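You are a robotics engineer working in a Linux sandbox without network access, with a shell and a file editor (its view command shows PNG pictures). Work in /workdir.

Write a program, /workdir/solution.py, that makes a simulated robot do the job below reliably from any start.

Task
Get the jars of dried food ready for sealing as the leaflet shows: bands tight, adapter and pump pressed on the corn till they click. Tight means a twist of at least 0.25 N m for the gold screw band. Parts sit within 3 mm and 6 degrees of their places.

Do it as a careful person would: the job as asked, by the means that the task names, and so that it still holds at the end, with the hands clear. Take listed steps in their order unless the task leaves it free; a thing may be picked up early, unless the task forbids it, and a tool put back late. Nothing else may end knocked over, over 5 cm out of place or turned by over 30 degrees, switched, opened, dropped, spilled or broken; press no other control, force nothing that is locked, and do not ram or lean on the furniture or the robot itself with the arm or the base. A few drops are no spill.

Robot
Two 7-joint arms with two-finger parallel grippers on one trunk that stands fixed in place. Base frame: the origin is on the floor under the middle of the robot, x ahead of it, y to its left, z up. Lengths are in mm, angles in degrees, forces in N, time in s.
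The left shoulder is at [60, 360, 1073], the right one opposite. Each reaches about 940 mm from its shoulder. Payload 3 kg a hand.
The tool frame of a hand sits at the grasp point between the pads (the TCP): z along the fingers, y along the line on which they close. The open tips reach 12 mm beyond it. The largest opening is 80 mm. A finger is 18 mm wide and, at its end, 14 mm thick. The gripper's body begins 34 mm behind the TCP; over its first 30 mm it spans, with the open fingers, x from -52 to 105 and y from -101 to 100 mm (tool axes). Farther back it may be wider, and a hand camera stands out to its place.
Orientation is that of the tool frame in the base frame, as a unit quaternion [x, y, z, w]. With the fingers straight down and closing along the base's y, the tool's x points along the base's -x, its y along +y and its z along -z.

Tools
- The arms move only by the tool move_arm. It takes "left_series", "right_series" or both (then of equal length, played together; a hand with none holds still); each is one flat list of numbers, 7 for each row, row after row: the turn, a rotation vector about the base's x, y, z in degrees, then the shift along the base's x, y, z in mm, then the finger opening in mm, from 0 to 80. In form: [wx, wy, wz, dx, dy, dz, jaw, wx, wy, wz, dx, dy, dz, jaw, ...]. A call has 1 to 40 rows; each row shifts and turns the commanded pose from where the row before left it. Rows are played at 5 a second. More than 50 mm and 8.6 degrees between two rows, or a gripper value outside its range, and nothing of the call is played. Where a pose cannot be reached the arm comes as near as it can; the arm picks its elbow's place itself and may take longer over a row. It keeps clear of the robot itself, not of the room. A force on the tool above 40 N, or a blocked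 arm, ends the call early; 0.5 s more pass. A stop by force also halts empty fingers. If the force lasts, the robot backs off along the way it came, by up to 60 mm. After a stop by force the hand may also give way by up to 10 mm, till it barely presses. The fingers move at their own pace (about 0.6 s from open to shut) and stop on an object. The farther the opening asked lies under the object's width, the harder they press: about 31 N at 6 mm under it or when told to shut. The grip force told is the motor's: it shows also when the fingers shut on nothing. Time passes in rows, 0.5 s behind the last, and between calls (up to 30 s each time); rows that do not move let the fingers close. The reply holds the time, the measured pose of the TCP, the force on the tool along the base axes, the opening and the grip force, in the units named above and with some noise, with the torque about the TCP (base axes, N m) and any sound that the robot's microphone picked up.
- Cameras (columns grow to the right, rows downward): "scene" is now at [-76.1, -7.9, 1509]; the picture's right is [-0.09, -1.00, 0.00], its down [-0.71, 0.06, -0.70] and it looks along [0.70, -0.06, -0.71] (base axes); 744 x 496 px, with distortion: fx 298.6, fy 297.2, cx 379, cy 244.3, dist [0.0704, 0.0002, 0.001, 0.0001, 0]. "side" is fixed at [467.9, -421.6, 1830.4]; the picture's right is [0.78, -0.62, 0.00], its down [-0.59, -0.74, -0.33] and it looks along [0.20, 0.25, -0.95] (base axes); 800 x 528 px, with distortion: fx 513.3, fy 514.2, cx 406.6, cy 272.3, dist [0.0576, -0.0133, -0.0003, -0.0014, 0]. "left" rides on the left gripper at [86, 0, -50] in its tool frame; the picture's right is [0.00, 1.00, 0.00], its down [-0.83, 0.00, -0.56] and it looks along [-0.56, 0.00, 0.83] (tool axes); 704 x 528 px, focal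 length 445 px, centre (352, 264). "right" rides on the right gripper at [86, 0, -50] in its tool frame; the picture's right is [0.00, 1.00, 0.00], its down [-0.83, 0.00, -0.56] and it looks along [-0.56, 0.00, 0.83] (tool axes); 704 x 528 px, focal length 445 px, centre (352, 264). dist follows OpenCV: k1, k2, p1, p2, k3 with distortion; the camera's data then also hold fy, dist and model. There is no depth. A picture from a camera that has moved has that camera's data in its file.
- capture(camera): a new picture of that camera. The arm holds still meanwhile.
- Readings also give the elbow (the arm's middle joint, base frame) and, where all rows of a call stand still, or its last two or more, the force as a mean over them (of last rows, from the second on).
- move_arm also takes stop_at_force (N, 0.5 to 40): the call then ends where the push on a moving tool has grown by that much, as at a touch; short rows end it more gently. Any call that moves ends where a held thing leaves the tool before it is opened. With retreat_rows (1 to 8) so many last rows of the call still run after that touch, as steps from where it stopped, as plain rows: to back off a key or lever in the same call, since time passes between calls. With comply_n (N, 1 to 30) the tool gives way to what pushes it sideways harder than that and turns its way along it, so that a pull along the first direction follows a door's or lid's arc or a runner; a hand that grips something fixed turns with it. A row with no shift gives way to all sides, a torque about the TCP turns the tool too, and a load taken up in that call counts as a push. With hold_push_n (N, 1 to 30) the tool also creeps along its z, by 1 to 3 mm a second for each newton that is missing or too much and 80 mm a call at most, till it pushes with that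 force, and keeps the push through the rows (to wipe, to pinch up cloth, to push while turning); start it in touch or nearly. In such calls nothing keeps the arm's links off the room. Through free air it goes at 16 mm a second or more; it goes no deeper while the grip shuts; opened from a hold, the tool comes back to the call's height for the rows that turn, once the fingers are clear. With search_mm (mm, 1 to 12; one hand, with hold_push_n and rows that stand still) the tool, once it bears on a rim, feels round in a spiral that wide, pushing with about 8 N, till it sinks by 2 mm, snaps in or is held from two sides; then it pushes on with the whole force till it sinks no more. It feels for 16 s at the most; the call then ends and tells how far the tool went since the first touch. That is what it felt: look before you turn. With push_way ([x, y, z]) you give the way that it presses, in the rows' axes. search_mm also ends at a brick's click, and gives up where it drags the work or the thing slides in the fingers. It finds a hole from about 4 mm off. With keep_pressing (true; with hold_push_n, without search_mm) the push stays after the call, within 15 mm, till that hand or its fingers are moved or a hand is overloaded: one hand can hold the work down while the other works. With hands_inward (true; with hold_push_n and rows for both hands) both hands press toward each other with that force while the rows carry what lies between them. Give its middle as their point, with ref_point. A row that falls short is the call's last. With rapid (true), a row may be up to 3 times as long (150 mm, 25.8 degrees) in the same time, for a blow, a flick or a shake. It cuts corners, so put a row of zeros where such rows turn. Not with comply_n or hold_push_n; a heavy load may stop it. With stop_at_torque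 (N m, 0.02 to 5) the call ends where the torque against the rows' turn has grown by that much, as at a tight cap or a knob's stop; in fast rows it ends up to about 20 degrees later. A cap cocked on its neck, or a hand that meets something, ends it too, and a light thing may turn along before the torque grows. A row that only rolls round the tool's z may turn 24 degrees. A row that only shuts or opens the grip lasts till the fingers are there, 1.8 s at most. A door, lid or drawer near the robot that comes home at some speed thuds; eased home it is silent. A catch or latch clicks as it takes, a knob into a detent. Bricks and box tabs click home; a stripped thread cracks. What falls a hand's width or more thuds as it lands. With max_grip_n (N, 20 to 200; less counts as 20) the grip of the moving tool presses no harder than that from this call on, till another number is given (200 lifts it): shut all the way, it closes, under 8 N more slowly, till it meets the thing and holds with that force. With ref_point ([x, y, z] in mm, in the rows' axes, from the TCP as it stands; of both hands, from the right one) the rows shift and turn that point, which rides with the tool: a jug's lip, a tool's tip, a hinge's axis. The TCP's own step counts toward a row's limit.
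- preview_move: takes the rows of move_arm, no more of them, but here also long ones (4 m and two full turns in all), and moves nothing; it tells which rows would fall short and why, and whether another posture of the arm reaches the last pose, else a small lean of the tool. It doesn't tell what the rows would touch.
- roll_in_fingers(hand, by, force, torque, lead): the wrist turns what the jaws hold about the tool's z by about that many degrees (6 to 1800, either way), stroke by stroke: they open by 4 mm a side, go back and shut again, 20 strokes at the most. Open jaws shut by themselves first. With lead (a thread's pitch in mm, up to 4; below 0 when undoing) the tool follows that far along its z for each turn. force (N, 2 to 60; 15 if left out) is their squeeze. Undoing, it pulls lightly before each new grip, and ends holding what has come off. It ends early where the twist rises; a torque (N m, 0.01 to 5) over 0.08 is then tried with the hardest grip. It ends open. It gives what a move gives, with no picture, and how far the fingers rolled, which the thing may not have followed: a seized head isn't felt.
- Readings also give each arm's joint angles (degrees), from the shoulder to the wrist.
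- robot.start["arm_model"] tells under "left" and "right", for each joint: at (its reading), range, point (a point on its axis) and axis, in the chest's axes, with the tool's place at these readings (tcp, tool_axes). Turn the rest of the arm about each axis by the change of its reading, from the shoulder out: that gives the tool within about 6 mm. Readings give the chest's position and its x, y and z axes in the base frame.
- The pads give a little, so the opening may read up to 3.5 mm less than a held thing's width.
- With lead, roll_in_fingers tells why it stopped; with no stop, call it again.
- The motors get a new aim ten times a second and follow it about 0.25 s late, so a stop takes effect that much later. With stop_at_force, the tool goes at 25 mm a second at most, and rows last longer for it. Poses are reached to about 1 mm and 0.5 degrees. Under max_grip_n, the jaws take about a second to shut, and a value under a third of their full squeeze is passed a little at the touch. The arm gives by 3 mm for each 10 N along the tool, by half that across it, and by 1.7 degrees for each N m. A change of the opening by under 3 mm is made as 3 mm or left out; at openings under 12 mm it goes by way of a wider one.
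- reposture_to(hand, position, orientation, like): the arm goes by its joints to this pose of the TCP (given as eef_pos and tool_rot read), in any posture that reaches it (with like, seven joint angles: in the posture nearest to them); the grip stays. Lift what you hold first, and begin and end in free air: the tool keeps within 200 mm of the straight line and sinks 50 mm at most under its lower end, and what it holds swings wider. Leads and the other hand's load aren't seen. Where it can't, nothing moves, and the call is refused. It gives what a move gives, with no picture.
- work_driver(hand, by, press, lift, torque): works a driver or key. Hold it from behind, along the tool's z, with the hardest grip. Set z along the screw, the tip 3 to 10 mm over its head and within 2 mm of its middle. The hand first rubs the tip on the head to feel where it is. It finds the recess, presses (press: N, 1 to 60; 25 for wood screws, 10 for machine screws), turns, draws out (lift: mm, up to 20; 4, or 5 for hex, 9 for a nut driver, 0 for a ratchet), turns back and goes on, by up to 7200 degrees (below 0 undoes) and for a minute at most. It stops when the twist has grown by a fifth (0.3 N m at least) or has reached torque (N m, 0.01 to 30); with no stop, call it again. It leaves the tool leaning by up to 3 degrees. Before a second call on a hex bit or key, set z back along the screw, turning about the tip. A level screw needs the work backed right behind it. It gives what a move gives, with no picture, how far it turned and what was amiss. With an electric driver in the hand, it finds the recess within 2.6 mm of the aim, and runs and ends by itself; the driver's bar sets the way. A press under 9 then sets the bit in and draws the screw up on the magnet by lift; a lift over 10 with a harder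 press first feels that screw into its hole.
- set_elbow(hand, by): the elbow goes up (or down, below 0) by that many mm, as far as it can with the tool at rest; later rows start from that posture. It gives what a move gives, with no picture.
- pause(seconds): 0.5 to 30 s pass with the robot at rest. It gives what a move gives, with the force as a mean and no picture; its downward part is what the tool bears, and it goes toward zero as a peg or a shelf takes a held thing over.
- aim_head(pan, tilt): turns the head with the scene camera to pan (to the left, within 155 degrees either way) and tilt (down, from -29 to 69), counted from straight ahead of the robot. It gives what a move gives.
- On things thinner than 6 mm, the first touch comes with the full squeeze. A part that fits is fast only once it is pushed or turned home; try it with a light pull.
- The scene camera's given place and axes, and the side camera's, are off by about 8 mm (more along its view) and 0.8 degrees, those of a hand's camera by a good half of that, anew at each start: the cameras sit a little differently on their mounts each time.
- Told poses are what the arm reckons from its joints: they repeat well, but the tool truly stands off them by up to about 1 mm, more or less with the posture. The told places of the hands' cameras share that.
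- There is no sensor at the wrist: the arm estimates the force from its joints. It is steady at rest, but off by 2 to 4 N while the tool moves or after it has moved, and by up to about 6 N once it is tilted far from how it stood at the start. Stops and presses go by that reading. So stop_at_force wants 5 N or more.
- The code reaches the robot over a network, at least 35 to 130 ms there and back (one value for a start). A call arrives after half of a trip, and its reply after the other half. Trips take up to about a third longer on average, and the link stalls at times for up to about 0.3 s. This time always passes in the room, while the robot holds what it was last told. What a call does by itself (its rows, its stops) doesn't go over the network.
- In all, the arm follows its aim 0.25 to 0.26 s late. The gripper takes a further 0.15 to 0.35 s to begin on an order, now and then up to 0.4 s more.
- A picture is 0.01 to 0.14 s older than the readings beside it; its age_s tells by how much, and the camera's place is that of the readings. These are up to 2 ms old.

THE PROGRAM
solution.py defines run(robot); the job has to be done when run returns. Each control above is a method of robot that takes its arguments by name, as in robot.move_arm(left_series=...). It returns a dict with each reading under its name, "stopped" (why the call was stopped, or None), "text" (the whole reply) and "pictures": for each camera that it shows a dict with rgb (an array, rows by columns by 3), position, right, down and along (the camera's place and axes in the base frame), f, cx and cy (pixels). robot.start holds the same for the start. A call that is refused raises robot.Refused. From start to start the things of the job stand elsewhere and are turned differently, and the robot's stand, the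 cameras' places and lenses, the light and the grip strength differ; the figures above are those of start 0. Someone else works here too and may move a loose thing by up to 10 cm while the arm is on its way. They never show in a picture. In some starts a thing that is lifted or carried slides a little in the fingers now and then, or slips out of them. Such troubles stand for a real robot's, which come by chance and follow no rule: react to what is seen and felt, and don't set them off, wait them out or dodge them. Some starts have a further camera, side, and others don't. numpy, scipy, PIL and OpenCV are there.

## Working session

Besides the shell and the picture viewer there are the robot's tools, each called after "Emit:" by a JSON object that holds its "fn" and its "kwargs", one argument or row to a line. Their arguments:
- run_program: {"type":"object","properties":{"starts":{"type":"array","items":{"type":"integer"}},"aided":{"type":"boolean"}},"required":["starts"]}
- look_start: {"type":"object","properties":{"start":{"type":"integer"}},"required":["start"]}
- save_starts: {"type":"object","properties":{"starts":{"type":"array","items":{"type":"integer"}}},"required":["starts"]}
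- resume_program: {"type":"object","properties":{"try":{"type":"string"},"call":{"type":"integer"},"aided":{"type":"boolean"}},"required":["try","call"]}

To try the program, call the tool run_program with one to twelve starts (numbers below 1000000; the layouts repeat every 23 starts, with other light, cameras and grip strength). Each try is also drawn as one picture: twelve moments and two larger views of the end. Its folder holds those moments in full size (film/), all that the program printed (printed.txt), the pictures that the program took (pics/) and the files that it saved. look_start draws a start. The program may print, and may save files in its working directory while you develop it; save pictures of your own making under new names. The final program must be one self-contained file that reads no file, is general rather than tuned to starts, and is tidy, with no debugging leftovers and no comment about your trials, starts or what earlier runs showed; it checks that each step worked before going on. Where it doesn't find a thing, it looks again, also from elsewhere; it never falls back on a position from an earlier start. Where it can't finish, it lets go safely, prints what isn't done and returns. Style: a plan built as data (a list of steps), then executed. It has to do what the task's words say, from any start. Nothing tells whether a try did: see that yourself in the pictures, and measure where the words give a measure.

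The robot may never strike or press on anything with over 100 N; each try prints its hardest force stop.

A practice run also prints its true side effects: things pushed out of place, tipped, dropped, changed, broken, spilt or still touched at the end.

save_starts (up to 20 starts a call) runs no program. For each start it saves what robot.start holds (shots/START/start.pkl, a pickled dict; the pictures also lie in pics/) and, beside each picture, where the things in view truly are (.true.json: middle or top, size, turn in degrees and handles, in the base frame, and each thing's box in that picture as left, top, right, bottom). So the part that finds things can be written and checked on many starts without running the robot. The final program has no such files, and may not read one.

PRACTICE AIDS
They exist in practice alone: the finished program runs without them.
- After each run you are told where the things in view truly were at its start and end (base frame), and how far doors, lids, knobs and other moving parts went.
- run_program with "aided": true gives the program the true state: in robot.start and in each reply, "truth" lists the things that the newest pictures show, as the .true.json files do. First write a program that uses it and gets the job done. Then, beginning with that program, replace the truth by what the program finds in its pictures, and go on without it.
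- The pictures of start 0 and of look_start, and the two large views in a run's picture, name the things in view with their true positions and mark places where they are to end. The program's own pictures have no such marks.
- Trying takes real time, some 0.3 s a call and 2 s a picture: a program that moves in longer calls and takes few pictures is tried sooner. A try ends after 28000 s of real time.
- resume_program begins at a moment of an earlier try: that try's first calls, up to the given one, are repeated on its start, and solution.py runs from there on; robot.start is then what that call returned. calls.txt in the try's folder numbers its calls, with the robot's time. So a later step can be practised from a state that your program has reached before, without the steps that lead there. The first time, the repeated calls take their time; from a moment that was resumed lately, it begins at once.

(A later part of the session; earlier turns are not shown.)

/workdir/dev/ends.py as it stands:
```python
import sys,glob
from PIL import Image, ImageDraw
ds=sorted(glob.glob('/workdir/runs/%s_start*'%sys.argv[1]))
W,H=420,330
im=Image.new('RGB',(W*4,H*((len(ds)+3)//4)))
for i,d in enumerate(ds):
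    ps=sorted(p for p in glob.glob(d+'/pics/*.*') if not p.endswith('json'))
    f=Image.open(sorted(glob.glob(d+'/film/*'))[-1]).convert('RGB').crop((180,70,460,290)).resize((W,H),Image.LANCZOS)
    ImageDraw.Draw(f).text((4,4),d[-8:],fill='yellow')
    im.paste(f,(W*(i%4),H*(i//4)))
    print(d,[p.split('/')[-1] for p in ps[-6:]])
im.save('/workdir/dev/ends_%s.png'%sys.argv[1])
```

Emit:
{"fn": "run_program", "kwargs": {
  "starts": [134,135,136,137,138,139,140,142,143,144,145,146]
}}

```text
start 134: the program ran to its end; ended at 952 s after 470 calls; force stops 0; side effects: none; picture: runs/079_start134/film.png
truly, at the start (base frame, mm): jar holder middle [730.0, -70.0, 758.0], turned -80.0 degrees; jar of dried corn middle [641.0, 135.0, 793.0], turned -90.0 degrees; oxygen absorber middle [612.0, 317.0, 752.0], turned -34.0 degrees; gold jar lid middle [641.0, -275.0, 758.0], turned -90.0 degrees; jar of dried peas middle [641.0, 235.0, 793.0], turned -90.0 degrees; oxygen absorber middle [700.0, 340.0, 752.0], turned -90.0 degrees; gold jar lid middle [641.0, -375.0, 758.0], turned -90.0 degrees; jar of dried carrots middle [756.0, 131.0, 793.0], turned -112.0 degrees; oxygen absorber middle [822.0, 316.0, 752.0], turned -121.0 degrees; gold jar lid middle [745.0, -275.0, 758.0], turned -90.0 degrees; jar of dried beets middle [745.0, 235.0, 793.0], turned -90.0 degrees; oxygen absorber middle [889.0, 319.0, 752.0], turned 79.0 degrees; gold jar lid middle [745.0, -375.0, 758.0], turned -90.0 degrees; gold screw band middle [641.0, -475.0, 753.0], turned -90.0 degrees; gold screw band middle [745.0, -475.0, 753.0], turned -90.0 degrees; gold screw band middle [848.0, -460.0, 753.0], turned 5.0 degrees
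truly, at the end (base frame, mm): jar holder middle [701.0, -69.0, 758.0], turned -80.0 degrees; jar of dried corn middle [656.0, -135.0, 808.0], turned -170.0 degrees; oxygen absorber middle [751.0, -3.0, 835.0], turned -96.0 degrees; gold jar lid middle [770.0, -115.0, 857.0], turned -107.0 degrees; jar of dried peas middle [638.0, -21.0, 808.0], turned -147.0 degrees; oxygen absorber middle [638.0, -21.0, 835.0], turned -75.0 degrees; gold jar lid middle [656.0, -134.0, 857.0], turned -59.0 degrees; jar of dried carrots middle [751.0, -2.0, 808.0], turned 149.0 degrees; oxygen absorber middle [656.0, -135.0, 835.0], turned 160.0 degrees; gold jar lid middle [751.0, -3.0, 857.0], turned -28.0 degrees; jar of dried beets middle [769.0, -115.0, 808.0], turned 87.0 degrees; oxygen absorber middle [769.0, -114.0, 835.0], turned -3.0 degrees; gold jar lid middle [638.0, -22.0, 857.0], turned -106.0 degrees; gold screw band middle [751.0, -2.0, 852.0], turned 77.0 degrees; gold screw band middle [638.0, -21.0, 852.0], turned -32.0 degrees; gold screw band middle [769.0, -115.0, 852.0], turned 76.0 degrees
press the adapter on the corn: the adapter did not click
The jars are ready for sealing.

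start 135: the program ran to its end; ended at 1030 s after 482 calls; force stops 1, the hardest at 40 N; side effects: none; picture: runs/079_start135/film.png
truly, at the start (base frame, mm): jar holder middle [712.0, -120.0, 758.0], turned -7.0 degrees; jar of dried corn middle [535.0, 71.0, 793.0], turned -109.0 degrees; oxygen absorber middle [530.0, 290.0, 752.0], turned -90.0 degrees; gold jar lid middle [541.0, -325.0, 758.0], turned -90.0 degrees; jar of dried peas middle [533.0, 200.0, 793.0], turned -46.0 degrees; oxygen absorber middle [588.0, 311.0, 752.0], turned 167.0 degrees; gold jar lid middle [541.0, -425.0, 758.0], turned -90.0 degrees; jar of dried carrots middle [645.0, 85.0, 793.0], turned -90.0 degrees; oxygen absorber middle [722.0, 218.0, 752.0], turned 169.0 degrees; gold jar lid middle [645.0, -325.0, 758.0], turned -90.0 degrees; jar of dried beets middle [645.0, 185.0, 793.0], turned -90.0 degrees; oxygen absorber middle [742.0, 301.0, 752.0], turned -116.0 degrees; gold jar lid middle [645.0, -425.0, 758.0], turned -90.0 degrees; gold screw band middle [541.0, -525.0, 753.0], turned -90.0 degrees; gold screw band middle [645.0, -525.0, 753.0], turned -90.0 degrees; gold screw band middle [746.0, -451.0, 753.0], turned -139.0 degrees
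truly, at the end (base frame, mm): jar holder middle [672.0, -118.0, 758.0], turned -7.0 degrees; jar of dried corn middle [723.0, -180.0, 808.0], turned -120.0 degrees; oxygen absorber middle [622.0, -52.0, 835.0], turned -127.0 degrees; gold jar lid middle [736.0, -66.0, 857.0], turned -124.0 degrees; jar of dried peas middle [610.0, -165.0, 808.0], turned -178.0 degrees; oxygen absorber middle [736.0, -66.0, 835.0], turned -177.0 degrees; gold jar lid middle [722.0, -180.0, 857.0], turned -80.0 degrees; jar of dried carrots middle [622.0, -52.0, 808.0], turned -127.0 degrees; oxygen absorber middle [611.0, -164.0, 835.0], turned 97.0 degrees; gold jar lid middle [622.0, -53.0, 857.0], turned 164.0 degrees; jar of dried beets middle [736.0, -66.0, 808.0], turned 165.0 degrees; oxygen absorber middle [723.0, -180.0, 835.0], turned 123.0 degrees; gold jar lid middle [610.0, -165.0, 857.0], turned -172.0 degrees; gold screw band middle [736.0, -66.0, 852.0], turned -40.0 degrees; gold screw band middle [622.0, -52.0, 852.0], turned -53.0 degrees; gold screw band middle [610.0, -165.0, 852.0], turned -137.0 degrees
The jars are ready for sealing.

start 136: the program ran to its end; ended at 1634 s after 669 calls; force stops 0; side effects: none; picture: runs/079_start136/film.png
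truly, at the start (base frame, mm): jar holder middle [663.0, -117.0, 758.0], turned -85.0 degrees; jar of dried corn middle [591.0, 85.0, 793.0], turned -90.0 degrees; oxygen absorber middle [512.0, 161.0, 748.0], turned -11.0 degrees; gold jar lid middle [586.0, -329.0, 758.0], turned -88.0 degrees; jar of dried peas middle [591.0, 185.0, 793.0], turned -90.0 degrees; oxygen absorber middle [555.0, 317.0, 752.0], turned 20.0 degrees; gold jar lid middle [590.0, -429.0, 758.0], turned -88.0 degrees; jar of dried carrots middle [695.0, 85.0, 793.0], turned -90.0 degrees; oxygen absorber middle [717.0, 318.0, 752.0], turned 78.0 degrees; gold jar lid middle [690.0, -325.0, 758.0], turned -88.0 degrees; jar of dried beets middle [695.0, 185.0, 793.0], turned -90.0 degrees; oxygen absorber middle [787.0, 227.0, 752.0], turned 35.0 degrees; gold jar lid middle [694.0, -425.0, 758.0], turned -88.0 degrees; gold screw band middle [593.0, -529.0, 753.0], turned -88.0 degrees; gold screw band middle [718.0, -520.0, 753.0], turned -53.0 degrees; gold screw band middle [817.0, -525.0, 753.0], turned 93.0 degrees
truly, at the end (base frame, mm): jar holder middle [663.0, -117.0, 758.0], turned -85.0 degrees; jar of dried corn middle [614.0, -179.0, 808.0], turned 179.0 degrees; oxygen absorber middle [615.0, -179.0, 835.0], turned -137.0 degrees; gold jar lid middle [727.0, -169.0, 857.0], turned 165.0 degrees; jar of dried peas middle [603.0, -64.0, 808.0], turned -149.0 degrees; oxygen absorber middle [727.0, -168.0, 835.0], turned 174.0 degrees; gold jar lid middle [614.0, -178.0, 857.0], turned -7.0 degrees; jar of dried carrots middle [718.0, -56.0, 808.0], turned 178.0 degrees; oxygen absorber middle [717.0, -56.0, 835.0], turned 107.0 degrees; gold jar lid middle [718.0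, -56.0, 857.0], turned 179.0 degrees; jar of dried beets middle [727.0, -169.0, 808.0], turned 84.0 degrees; oxygen absorber middle [603.0, -65.0, 835.0], turned 14.0 degrees; gold jar lid middle [603.0, -64.0, 857.0], turned -128.0 degrees; gold screw band middle [718.0, -56.0, 852.0], turned 74.0 degrees; gold screw band middle [603.0, -64.0, 852.0], turned -68.0 degrees; gold screw band middle [727.0, -169.0, 852.0], turned -118.0 degrees
press the pump into the adapter: the pump slipped out of the fingers
press the pump into the adapter: the pump is out of reach
press the pump into the adapter: the pump is out of reach
press the pump into the adapter: the pump is out of reach
press the pump into the adapter: the pump is out of reach
press the pump into the adapter: the pump is out of reach
press the pump into the adapter: the pump is out of reach
press the pump into the adapter: the pump is out of reach
push the trays back: the tray does not slide
Not done: press the pump into the adapter

start 137: the program ran to its end; ended at 951 s after 474 calls; force stops 0; side effects: none; picture: runs/079_start137/film.png
truly, at the start (base frame, mm): jar holder middle [821.0, -160.0, 758.0], turned -176.0 degrees; jar of dried corn middle [641.0, 35.0, 793.0], turned -90.0 degrees; oxygen absorber middle [645.0, 223.0, 752.0], turned 82.0 degrees; gold jar lid middle [621.0, -374.0, 758.0], turned -86.0 degrees; jar of dried peas middle [641.0, 135.0, 793.0], turned -90.0 degrees; oxygen absorber middle [700.0, 240.0, 752.0], turned -90.0 degrees; gold jar lid middle [628.0, -473.0, 758.0], turned -86.0 degrees; jar of dried carrots middle [745.0, 35.0, 793.0], turned -90.0 degrees; oxygen absorber middle [759.0, 253.0, 752.0], turned -10.0 degrees;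 gold jar lid middle [724.0, -366.0, 758.0], turned -86.0 degrees; jar of dried beets middle [745.0, 135.0, 793.0], turned -90.0 degrees; oxygen absorber middle [873.0, 252.0, 752.0], turned 110.0 degrees; gold jar lid middle [732.0, -465.0, 758.0], turned -86.0 degrees; gold screw band middle [636.0, -573.0, 753.0], turned -86.0 degrees; gold screw band middle [740.0, -565.0, 753.0], turned -86.0 degrees; gold screw band middle [860.0, -511.0, 753.0], turned -137.0 degrees
truly, at the end (base frame, mm): jar holder middle [646.0, -147.0, 758.0], turned -176.0 degrees; jar of dried corn middle [585.0, -97.0, 808.0], turned -80.0 degrees; oxygen absorber middle [702.0, -89.0, 835.0], turned 5.0 degrees; gold jar lid middle [592.0, -211.0, 857.0], turned -120.0 degrees; jar of dried peas middle [701.0, -90.0, 808.0], turned 124.0 degrees; gold jar lid middle [585.0, -97.0, 857.0], turned -76.0 degrees; jar of dried carrots middle [707.0, -204.0, 808.0], turned -138.0 degrees; oxygen absorber middle [707.0, -204.0, 835.0], turned -158.0 degrees; gold jar lid middle [707.0, -204.0, 857.0], turned -174.0 degrees; jar of dried beets middle [593.0, -210.0, 808.0], turned 83.0 degrees; oxygen absorber middle [593.0, -210.0, 835.0], turned 69.0 degrees; gold jar lid middle [701.0, -90.0, 857.0], turned -129.0 degrees; gold screw band middle [707.0, -204.0, 852.0], turned -18.0 degrees; gold screw band middle [701.0, -90.0, 852.0], turned -67.0 degrees; gold screw band middle [593.0, -210.0, 852.0], turned -38.0 degrees; teal jar adapter middle [585.0, -97.0, 866.0], turned -55.0 degrees
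press the pump into the adapter: the pump is not to be seen where it was
The jars are ready for sealing.

start 138: the program ran to its end; ended at 769 s after 391 calls; force stops 0; side effects: none; picture: runs/079_start138/film.png
truly, at the start (base frame, mm): jar holder middle [724.0, -129.0, 758.0], turned -1.0 degrees; jar of dried corn middle [591.0, 85.0, 793.0], turned -90.0 degrees; oxygen absorber middle [580.0, 290.0, 752.0], turned -90.0 degrees; gold jar lid middle [591.0, -325.0, 758.0], turned -90.0 degrees; jar of dried peas middle [571.0, 185.0, 793.0], turned -165.0 degrees; oxygen absorber middle [668.0, 317.0, 752.0], turned -152.0 degrees; gold jar lid middle [591.0, -425.0, 758.0], turned -90.0 degrees; jar of dried carrots middle [695.0, 85.0, 793.0], turned -90.0 degrees; oxygen absorber middle [770.0, 214.0, 752.0], turned 8.0 degrees; gold jar lid middle [695.0, -325.0, 758.0], turned -90.0 degrees; jar of dried beets middle [695.0, 185.0, 793.0], turned -90.0 degrees; oxygen absorber middle [884.0, 196.0, 748.0], turned -153.0 degrees; gold jar lid middle [695.0, -425.0, 758.0], turned -90.0 degrees; gold screw band middle [591.0, -525.0, 753.0], turned -90.0 degrees; gold screw band middle [695.0, -525.0, 753.0], turned -90.0 degrees; gold screw band middle [801.0, -437.0, 753.0], turned -81.0 degrees
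truly, at the end (base frame, mm): jar holder middle [680.0, -111.0, 758.0], turned -2.0 degrees; jar of dried corn middle [736.0, -169.0, 808.0], turned -80.0 degrees; oxygen absorber middle [736.0, -169.0, 835.0], turned 99.0 degrees; gold jar lid middle [740.0, -54.0, 857.0], turned -121.0 degrees; jar of dried peas middle [621.0, -163.0, 808.0], turned 101.0 degrees; oxygen absorber middle [627.0, -48.0, 835.0], turned -136.0 degrees; gold jar lid middle [736.0, -169.0, 857.0], turned -80.0 degrees; jar of dried carrots middle [626.0, -48.0, 808.0], turned -124.0 degrees; oxygen absorber middle [621.0, -163.0, 835.0], turned -57.0 degrees; gold jar lid middle [626.0, -48.0, 857.0], turned 176.0 degrees; jar of dried beets middle [740.0, -54.0, 808.0], turned 169.0 degrees; oxygen absorber middle [740.0, -54.0, 835.0], turned 96.0 degrees; gold jar lid middle [621.0, -163.0, 857.0], turned -115.0 degrees; gold screw band middle [740.0, -54.0, 852.0], turned -36.0 degrees; gold screw band middle [621.0, -163.0, 852.0], turned -51.0 degrees; gold screw band middle [626.0, -48.0, 852.0], turned -10.0 degrees
The jars are ready for sealing.

start 139: the program ran to its end; ended at 893 s after 453 calls; force stops 0; side effects: none; picture: runs/079_start139/film.png
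truly, at the start (base frame, mm): jar holder middle [738.0, -176.0, 758.0], turned -87.0 degrees; jar of dried corn middle [591.0, 35.0, 793.0], turned -90.0 degrees; oxygen absorber middle [510.0, 96.0, 748.0], turned -87.0 degrees; gold jar lid middle [572.0, -377.0, 758.0], turned -89.0 degrees; jar of dried peas middle [591.0, 135.0, 793.0], turned -90.0 degrees; oxygen absorber middle [633.0, 250.0, 752.0], turned -117.0 degrees; gold jar lid middle [573.0, -477.0, 758.0], turned -89.0 degrees; jar of dried carrots middle [695.0, 35.0, 793.0], turned -90.0 degrees; oxygen absorber middle [749.0, 207.0, 752.0], turned -87.0 degrees; gold jar lid middle [676.0, -376.0, 758.0], turned -89.0 degrees; jar of dried beets middle [695.0, 135.0, 793.0], turned -90.0 degrees; oxygen absorber middle [830.0, 243.0, 752.0], turned -144.0 degrees; gold jar lid middle [677.0, -476.0, 758.0], turned -89.0 degrees; gold screw band middle [574.0, -577.0, 753.0], turned -89.0 degrees; gold screw band middle [678.0, -576.0, 753.0], turned -89.0 degrees; gold screw band middle [780.0, -527.0, 753.0], turned -7.0 degrees
truly, at the end (base frame, mm): jar holder middle [636.0, -154.0, 758.0], turned -87.0 degrees; jar of dried corn middle [586.0, -215.0, 808.0], turned -180.0 degrees; oxygen absorber middle [695.0, -94.0, 835.0], turned -164.0 degrees; gold jar lid middle [699.0, -208.0, 857.0], turned -110.0 degrees; jar of dried peas middle [580.0, -100.0, 808.0], turned -149.0 degrees; oxygen absorber middle [586.0, -214.0, 835.0], turned -158.0 degrees; gold jar lid middle [586.0, -216.0, 857.0], turned -69.0 degrees; jar of dried carrots middle [694.0, -94.0, 808.0], turned 149.0 degrees; oxygen absorber middle [580.0, -100.0, 835.0], turned 164.0 degrees; gold jar lid middle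 [694.0, -94.0, 857.0], turned 160.0 degrees; jar of dried beets middle [699.0, -208.0, 808.0], turned 90.0 degrees; oxygen absorber middle [699.0, -208.0, 835.0], turned 116.0 degrees; gold jar lid middle [579.0, -100.0, 857.0], turned -101.0 degrees; gold screw band middle [699.0, -208.0, 852.0], turned -19.0 degrees; gold screw band middle [694.0, -94.0, 852.0], turned -57.0 degrees; gold screw band middle [580.0, -100.0, 852.0], turned 84.0 degrees
lay a lid on the carrots: the lid slipped out of the fingers
The jars are ready for sealing.

start 140: the program ran to its end; ended at 1083 s after 540 calls; force stops 0; side effects: none; picture: runs/079_start140/film.png
truly, at the start (base frame, mm): jar holder middle [730.0, -65.0, 758.0], turned -90.0 degrees; jar of dried corn middle [591.0, 135.0, 793.0], turned -90.0 degrees; oxygen absorber middle [578.0, 361.0, 752.0], turned 66.0 degrees; gold jar lid middle [566.0, -280.0, 758.0], turned -86.0 degrees; jar of dried peas middle [591.0, 235.0, 793.0], turned -90.0 degrees; oxygen absorber middle [664.0, 313.0, 752.0], turned 104.0 degrees; gold jar lid middle [573.0, -380.0, 758.0], turned -86.0 degrees; jar of dried carrots middle [706.0, 123.0, 793.0], turned 17.0 degrees; oxygen absorber middle [769.0, 353.0, 752.0], turned 14.0 degrees; gold jar lid middle [670.0, -273.0, 758.0], turned -86.0 degrees; jar of dried beets middle [695.0, 235.0, 793.0], turned -90.0 degrees; oxygen absorber middle [837.0, 313.0, 752.0], turned 28.0 degrees; gold jar lid middle [677.0, -373.0, 758.0], turned -86.0 degrees; gold screw band middle [580.0, -480.0, 753.0], turned -86.0 degrees; gold screw band middle [684.0, -472.0, 753.0], turned -86.0 degrees; gold screw band middle [799.0, -463.0, 753.0], turned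 1.0 degrees
truly, at the end (base frame, mm): jar holder middle [650.0, -67.0, 758.0], turned -87.0 degrees; jar of dried corn middle [599.0, -127.0, 808.0], turned -128.0 degrees; oxygen absorber middle [707.0, -7.0, 835.0], turned 106.0 degrees; gold jar lid middle [712.0, -122.0, 857.0], turned 169.0 degrees; jar of dried peas middle [594.0, -12.0, 808.0], turned -144.0 degrees; oxygen absorber middle [594.0, -13.0, 835.0], turned 89.0 degrees; gold jar lid middle [600.0, -127.0, 857.0], turned -77.0 degrees; jar of dried carrots middle [707.0, -7.0, 808.0], turned 18.0 degrees; oxygen absorber middle [600.0, -127.0, 835.0], turned 161.0 degrees; gold jar lid middle [707.0, -7.0, 857.0], turned 178.0 degrees; jar of dried beets middle [712.0, -122.0, 808.0], turned 99.0 degrees; oxygen absorber middle [712.0, -123.0, 835.0], turned -61.0 degrees; gold jar lid middle [594.0, -12.0, 857.0], turned -122.0 degrees; gold screw band middle [707.0, -7.0, 852.0], turned 78.0 degrees; gold screw band middle [594.0, -12.0, 852.0], turned -44.0 degrees; gold screw band middle [712.0, -122.0, 852.0], turned 155.0 degrees
bring the holder within reach: the fingers met something on their way in
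lay an absorber on the corn: the absorber slipped out of the fingers
screw a band on the peas: the band does not go down to its seat
press the adapter on the corn: the adapter slipped out of the fingers
The jars are ready for sealing.

start 142: the program ran to its end; ended at 1317 s after 572 calls; force stops 0; side effects: none; picture: runs/079_start142/film.png
truly, at the start (base frame, mm): jar holder middle [698.0, -13.0, 758.0], turned 176.0 degrees; jar of dried corn middle [570.0, 188.0, 793.0], turned -93.0 degrees; oxygen absorber middle [580.0, 390.0, 752.0], turned -90.0 degrees; gold jar lid middle [588.0, -217.0, 758.0], turned -93.0 degrees; jar of dried peas middle [591.0, 285.0, 793.0], turned -90.0 degrees; oxygen absorber middle [650.0, 390.0, 752.0], turned -90.0 degrees; gold jar lid middle [582.0, -317.0, 758.0], turned -93.0 degrees; jar of dried carrots middle [695.0, 185.0, 793.0], turned -90.0 degrees; oxygen absorber middle [778.0, 304.0, 752.0], turned -131.0 degrees; gold jar lid middle [692.0, -223.0, 758.0], turned -93.0 degrees; jar of dried beets middle [695.0, 285.0, 793.0], turned -90.0 degrees; oxygen absorber middle [837.0, 382.0, 752.0], turned 126.0 degrees; gold jar lid middle [686.0, -323.0, 758.0], turned -93.0 degrees; gold screw band middle [576.0, -417.0, 753.0], turned -93.0 degrees; gold screw band middle [680.0, -423.0, 753.0], turned -93.0 degrees; gold screw band middle [791.0, -422.0, 753.0], turned 42.0 degrees
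truly, at the end (base frame, mm): jar holder middle [678.0, -16.0, 758.0], turned 176.0 degrees; jar of dried corn middle [624.0, 43.0, 808.0], turned -83.0 degrees; oxygen absorber middle [730.0, -80.0, 835.0], turned 124.0 degrees; gold jar lid middle [615.0, -72.0, 857.0], turned -123.0 degrees; jar of dried peas middle [739.0, 33.0, 808.0], turned -44.0 degrees; oxygen absorber middle [625.0, 43.0, 835.0], turned -80.0 degrees; gold jar lid middle [624.0, 43.0, 857.0], turned -79.0 degrees; jar of dried carrots middle [730.0, -80.0, 808.0], turned 167.0 degrees; oxygen absorber middle [743.0, 25.0, 835.0], turned -145.0 degrees; gold jar lid middle [730.0, -80.0, 857.0], turned -178.0 degrees; jar of dried beets middle [616.0, -72.0, 808.0], turned -110.0 degrees; oxygen absorber middle [616.0, -71.0, 835.0], turned 56.0 degrees; gold jar lid middle [739.0, 33.0, 857.0], turned -42.0 degrees; gold screw band middle [616.0, -72.0, 852.0], turned -39.0 degrees; gold screw band middle [739.0, 33.0, 852.0], turned 46.0 degrees; gold screw band middle [730.0, -80.0, 852.0], turned 104.0 degrees
press the pump into the adapter: the pump is out of reach
The jars are ready for sealing.

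start 143: the program ran to its end; ended at 904 s after 453 calls; force stops 0; side effects: none; picture: runs/079_start143/film.png
truly, at the start (base frame, mm): jar holder middle [742.0, 28.0, 758.0], turned -97.0 degrees; jar of dried corn middle [641.0, 235.0, 793.0], turned -90.0 degrees; oxygen absorber middle [557.0, 457.0, 748.0], turned 50.0 degrees; gold jar lid middle [612.0, -177.0, 758.0], turned -89.0 degrees; jar of dried peas middle [641.0, 335.0, 793.0], turned -90.0 degrees; oxygen absorber middle [658.0, 426.0, 752.0], turned 124.0 degrees; gold jar lid middle [613.0, -277.0, 758.0], turned -89.0 degrees; jar of dried carrots middle [745.0, 235.0, 793.0], turned -90.0 degrees; oxygen absorber middle [760.0, 425.0, 752.0], turned 8.0 degrees; gold jar lid middle [716.0, -176.0, 758.0], turned -89.0 degrees; jar of dried beets middle [745.0, 335.0, 793.0], turned -90.0 degrees; oxygen absorber middle [848.0, 407.0, 752.0], turned 83.0 degrees; gold jar lid middle [717.0, -276.0, 758.0], turned -89.0 degrees; gold screw band middle [596.0, -377.0, 753.0], turned -119.0 degrees; gold screw band middle [718.0, -376.0, 753.0], turned -89.0 degrees; gold screw band middle [822.0, -374.0, 753.0], turned -89.0 degrees
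truly, at the end (base frame, mm): jar holder middle [646.0, 24.0, 758.0], turned -97.0 degrees; jar of dried corn middle [585.0, -25.0, 808.0], turned -130.0 degrees; oxygen absorber middle [714.0, 74.0, 835.0], turned -23.0 degrees; gold jar lid middle [698.0, -40.0, 857.0], turned -124.0 degrees; jar of dried peas middle [600.0, 88.0, 808.0], turned -139.0 degrees; oxygen absorber middle [586.0, -26.0, 835.0], turned 135.0 degrees; gold jar lid middle [585.0, -25.0, 857.0], turned -79.0 degrees; jar of dried carrots middle [714.0, 73.0, 808.0], turned -82.0 degrees; oxygen absorber middle [599.0, 89.0, 835.0], turned -12.0 degrees; gold jar lid middle [714.0, 73.0, 857.0], turned -52.0 degrees; jar of dried beets middle [698.0, -40.0, 808.0], turned -134.0 degrees; oxygen absorber middle [698.0, -41.0, 835.0], turned 95.0 degrees; gold jar lid middle [601.0, 88.0, 857.0], turned -129.0 degrees; gold screw band middle [698.0, -40.0, 852.0], turned -58.0 degrees; gold screw band middle [600.0, 88.0, 852.0], turned -53.0 degrees; gold screw band middle [714.0, 73.0, 852.0], turned 52.0 degrees
stand the carrots in the holder: the fingers met something on their way in
The jars are ready for sealing.

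start 144: the program ran to its end; ended at 1761 s after 739 calls; force stops 0; side effects: none; picture: runs/079_start144/film.png
truly, at the start (base frame, mm): jar holder middle [711.0, -21.0, 758.0], turned -93.0 degrees; jar of dried corn middle [540.0, 198.0, 793.0], turned -92.0 degrees; oxygen absorber middle [508.0, 413.0, 752.0], turned 157.0 degrees; gold jar lid middle [541.0, -225.0, 758.0], turned -90.0 degrees; jar of dried peas middle [544.0, 298.0, 793.0], turned -92.0 degrees; oxygen absorber middle [604.0, 389.0, 752.0], turned -105.0 degrees; gold jar lid middle [541.0, -325.0, 758.0], turned -90.0 degrees; jar of dried carrots middle [644.0, 194.0, 793.0], turned -92.0 degrees; oxygen absorber middle [677.0, 398.0, 752.0], turned -92.0 degrees; gold jar lid middle [645.0, -225.0, 758.0], turned -90.0 degrees; jar of dried beets middle [648.0, 294.0, 793.0], turned -92.0 degrees; oxygen absorber middle [747.0, 395.0, 752.0], turned -92.0 degrees; gold jar lid middle [645.0, -325.0, 758.0], turned -90.0 degrees; gold screw band middle [541.0, -425.0, 753.0], turned -90.0 degrees; gold screw band middle [645.0, -425.0, 753.0], turned -90.0 degrees; gold screw band middle [749.0, -425.0, 753.0], turned -90.0 degrees
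truly, at the end (base frame, mm): jar holder middle [684.0, -31.0, 758.0], turned -93.0 degrees; jar of dried corn middle [627.0, -85.0, 808.0], turned -163.0 degrees; oxygen absorber middle [742.0, -91.0, 835.0], turned -22.0 degrees; gold jar lid middle [746.0, 23.0, 857.0], turned 0.0 degrees; jar of dried peas middle [633.0, 30.0, 808.0], turned -112.0 degrees; oxygen absorber middle [632.0, 29.0, 835.0], turned -106.0 degrees; gold jar lid middle [690.0, -33.0, 761.0], turned 39.0 degrees; jar of dried carrots middle [746.0, 23.0, 808.0], turned -168.0 degrees; oxygen absorber middle [627.0, -85.0, 835.0], turned -83.0 degrees; gold jar lid middle [627.0, -85.0, 857.0], turned -113.0 degrees; jar of dried beets middle [743.0, -91.0, 808.0], turned 111.0 degrees; oxygen absorber middle [746.0, 23.0, 835.0], turned -62.0 degrees; gold jar lid middle [633.0, 30.0, 857.0], turned -100.0 degrees; gold screw band middle [541.0, -425.0, 753.0], turned -90.0 degrees; gold screw band middle [645.0, -425.0, 753.0], turned -90.0 degrees; gold screw band middle [749.0, -425.0, 753.0], turned -90.0 degrees
lay a lid on the carrots: the lid slipped out of the fingers
Not to be seen: lid
lay a lid on the beets: no lid is to be seen
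Not to be seen: lid
lay a lid on the beets: no lid is to be seen
Not to be seen: lid
lay a lid on the beets: no lid is to be seen
Not to be seen: lid
lay a lid on the beets: no lid is to be seen
Not to be seen: lid
lay a lid on the beets: no lid is to be seen
Not to be seen: lid
lay a lid on the beets: no lid is to be seen
Not to be seen: lid
lay a lid on the beets: no lid is to be seen
Not to be seen: lid
lay a lid on the beets: no lid is to be seen
Not done: lay a lid on the beets; screw a band on the peas; screw a band on the carrots; screw a band on the beets; press the adapter on the corn; press the pump into the adapter

start 145: the program ran to its end; ended at 957 s after 460 calls; force stops 0; side effects: none; picture: runs/079_start145/film.png
truly, at the start (base frame, mm): jar holder middle [729.0, -15.0, 758.0], turned -84.0 degrees; jar of dried corn middle [656.0, 214.0, 793.0], turned 98.0 degrees; oxygen absorber middle [603.0, 429.0, 752.0], turned -6.0 degrees; gold jar lid middle [651.0, -216.0, 758.0], turned -90.0 degrees; jar of dried peas middle [646.0, 317.0, 793.0], turned 43.0 degrees; oxygen absorber middle [673.0, 406.0, 752.0], turned -102.0 degrees; gold jar lid middle [650.0, -316.0, 758.0], turned -90.0 degrees; jar of dried carrots middle [753.0, 201.0, 793.0], turned -88.0 degrees; oxygen absorber middle [770.0, 407.0, 752.0], turned -88.0 degrees; gold jar lid middle [755.0, -217.0, 758.0], turned -90.0 degrees; jar of dried beets middle [749.0, 301.0, 793.0], turned -88.0 degrees; oxygen absorber middle [882.0, 325.0, 752.0], turned -136.0 degrees; gold jar lid middle [754.0, -317.0, 758.0], turned -90.0 degrees; gold screw band middle [650.0, -416.0, 753.0], turned -90.0 degrees; gold screw band middle [754.0, -417.0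, 753.0], turned -90.0 degrees; gold screw band middle [858.0, -418.0, 753.0], turned -90.0 degrees
truly, at the end (base frame, mm): jar holder middle [680.0, -21.0, 758.0], turned -84.0 degrees; jar of dried corn middle [631.0, -83.0, 808.0], turned 21.0 degrees; oxygen absorber middle [735.0, 42.0, 835.0], turned -68.0 degrees; gold jar lid middle [746.0, -70.0, 857.0], turned -116.0 degrees; jar of dried peas middle [620.0, 31.0, 808.0], turned -9.0 degrees; oxygen absorber middle [631.0, -82.0, 835.0], turned -74.0 degrees; gold jar lid middle [631.0, -83.0, 857.0], turned -71.0 degrees; jar of dried carrots middle [734.0, 42.0, 808.0], turned -49.0 degrees; oxygen absorber middle [620.0, 31.0, 835.0], turned -52.0 degrees; gold jar lid middle [734.0, 42.0, 857.0], turned -53.0 degrees; jar of dried beets middle [745.0, -70.0, 808.0], turned 87.0 degrees; oxygen absorber middle [745.0, -70.0, 835.0], turned 159.0 degrees; gold jar lid middle [621.0, 31.0, 857.0], turned -114.0 degrees; gold screw band middle [734.0, 42.0, 852.0], turned 63.0 degrees; gold screw band middle [620.0, 31.0, 852.0], turned -42.0 degrees; gold screw band middle [745.0, -70.0, 852.0], turned -31.0 degrees
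stand the peas in the holder: the peas is not to be seen where it was
stand the corn in the holder: the corn slipped out of the fingers
The jars are ready for sealing.

start 146: the program ran to its end; ended at 1019 s after 484 calls; force stops 0; side effects: none; picture: runs/079_start146/film.png
truly, at the start (base frame, mm): jar holder middle [693.0, -29.0, 758.0], turned -92.0 degrees; jar of dried corn middle [541.0, 185.0, 793.0], turned -90.0 degrees; oxygen absorber middle [526.0, 411.0, 752.0], turned -61.0 degrees; gold jar lid middle [521.0, -227.0, 758.0], turned -89.0 degrees; jar of dried peas middle [541.0, 285.0, 793.0], turned -90.0 degrees; oxygen absorber middle [617.0, 404.0, 752.0], turned -12.0 degrees; gold jar lid middle [522.0, -327.0, 758.0], turned -89.0 degrees; jar of dried carrots middle [645.0, 185.0, 793.0], turned -90.0 degrees; oxygen absorber middle [676.0, 370.0, 752.0], turned 167.0 degrees; gold jar lid middle [625.0, -226.0, 758.0], turned -89.0 degrees; jar of dried beets middle [645.0, 285.0, 793.0], turned -90.0 degrees; oxygen absorber middle [771.0, 380.0, 752.0], turned -63.0 degrees; gold jar lid middle [626.0, -326.0, 758.0], turned -89.0 degrees; gold screw band middle [523.0, -427.0, 753.0], turned -89.0 degrees; gold screw band middle [627.0, -426.0, 753.0], turned -89.0 degrees; gold screw band middle [715.0, -387.0, 753.0], turned -83.0 degrees
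truly, at the end (base frame, mm): jar holder middle [693.0, -29.0, 758.0], turned -92.0 degrees; jar of dried corn middle [636.0, -85.0, 808.0], turned -157.0 degrees; gold jar lid middle [751.0, -88.0, 857.0], turned -115.0 degrees; jar of dried peas middle [641.0, 30.0, 808.0], turned -133.0 degrees; oxygen absorber middle [636.0, -84.0, 835.0], turned 11.0 degrees; gold jar lid middle [637.0, -85.0, 857.0], turned -70.0 degrees; jar of dried carrots middle [755.0, 25.0, 808.0], turned 152.0 degrees; oxygen absorber middle [642.0, 29.0, 835.0], turned 141.0 degrees; gold jar lid middle [754.0, 25.0, 857.0], turned -93.0 degrees; jar of dried beets middle [751.0, -88.0, 808.0], turned 74.0 degrees; oxygen absorber middle [754.0, 25.0, 835.0], turned -141.0 degrees; gold jar lid middle [641.0, 30.0, 857.0], turned -104.0 degrees; gold screw band middle [751.0, -88.0, 852.0], turned -40.0 degrees; gold screw band middle [755.0, 25.0, 852.0], turned 47.0 degrees; gold screw band middle [641.0, 30.0, 852.0], turned -1.0 degrees; teal jar adapter middle [636.0, -85.0, 866.0], turned -69.0 degrees
stand the corn in the holder: the corn slipped out of the fingers
The jars are ready for sealing.
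```

```bash
cd /workdir
cat dev/cl.py; python dev/ends.py 079; ls runs/079_start136 runs/079_start136/film
```

```text
import sys,glob,json
def show(run,lo,hi):
    calls=[l.split() for l in open(f'/workdir/runs/{run}/calls.txt') if l[0].isdigit()]
    ps=sorted(glob.glob(f'/workdir/runs/{run}/pics/*t.json')); caps=[c for c in calls if c[3]=='capture']; ps=ps[len(ps)-len(caps):]
    P={c[0]:p for c,p in zip(caps,ps)}; t=0; out=''
    for c in calls:
        if lo<=int(c[0])<=hi:
            if c[3]=='capture':
                j=json.load(open(P[c[0]])); p=[j['position'][i]+150*j['along'][i] for i in range(3)]
                out+=f'\n#{c[0]} {P[c[0]].split("/")[-1][:5]} sees {p[0]:.0f},{p[1]:.0f} z{j["position"][2]:.0f}:'
            else: out+=f' {float(c[1])-t:.1f}'
        t=float(c[1])
    print(run,out)
show(sys.argv[1],int(sys.argv[2]),int(sys.argv[3]))
/workdir/runs/079_start134 ['471_right.png', '490_right.png', '494_left.png', '503_left.png', '509_left.png', '518_left.png']
/workdir/runs/079_start135 ['503_left.png', '512_left.png', '525_left.png', '527_left.png', '529_left.png', '531_left.png']
/workdir/runs/079_start136 ['716_left.png', '718_left.png', '721_right.png', '723_right.png', '725_right.png', '727_right.png']
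/workdir/runs/079_start137 ['491_right.png', '494_left.png', '504_left.png', '509_left.png', '511_left.png', '520_left.png']
/workdir/runs/079_start138 ['399_right.png', '404_right.png', '417_right.png', '421_left.png', '426_left.png', '435_left.png']
/workdir/runs/079_start139 ['463_right.png', '468_right.png', '482_right.png', '485_left.png', '490_left.png', '500_left.png']
/workdir/runs/079_start140 ['542_right.png', '547_right.png', '563_right.png', '566_left.png', '572_left.png', '587_left.png']
/workdir/runs/079_start142 ['608_left.png', '610_left.png', '620_left.png', '622_left.png', '624_left.png', '626_left.png']
/workdir/runs/079_start143 ['455_right.png', '472_right.png', '475_left.png', '485_left.png', '490_left.png', '500_left.png']
/workdir/runs/079_start144 ['785_right.png', '787_right.png', '789_right.png', '791_right.png', '793_right.png', '795_right.png']
/workdir/runs/079_start145 ['468_right.png', '473_right.png', '487_right.png', '490_left.png', '495_left.png', '504_left.png']
/workdir/runs/079_start146 ['504_left.png', '514_left.png', '526_left.png', '528_left.png', '530_left.png', '532_left.png']
runs/079_start136:
calls.txt
film
film.png
pics
printed.txt
solution.py

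runs/079_start136/film:
00_0s.png
01_45s.png
02_125s.png
03_179s.png
04_257s.png
05_360s.png
06_556s.png
07_782s.png
08_974s.png
09_1141s.png
10_1404s.png
11_1634s.png
```

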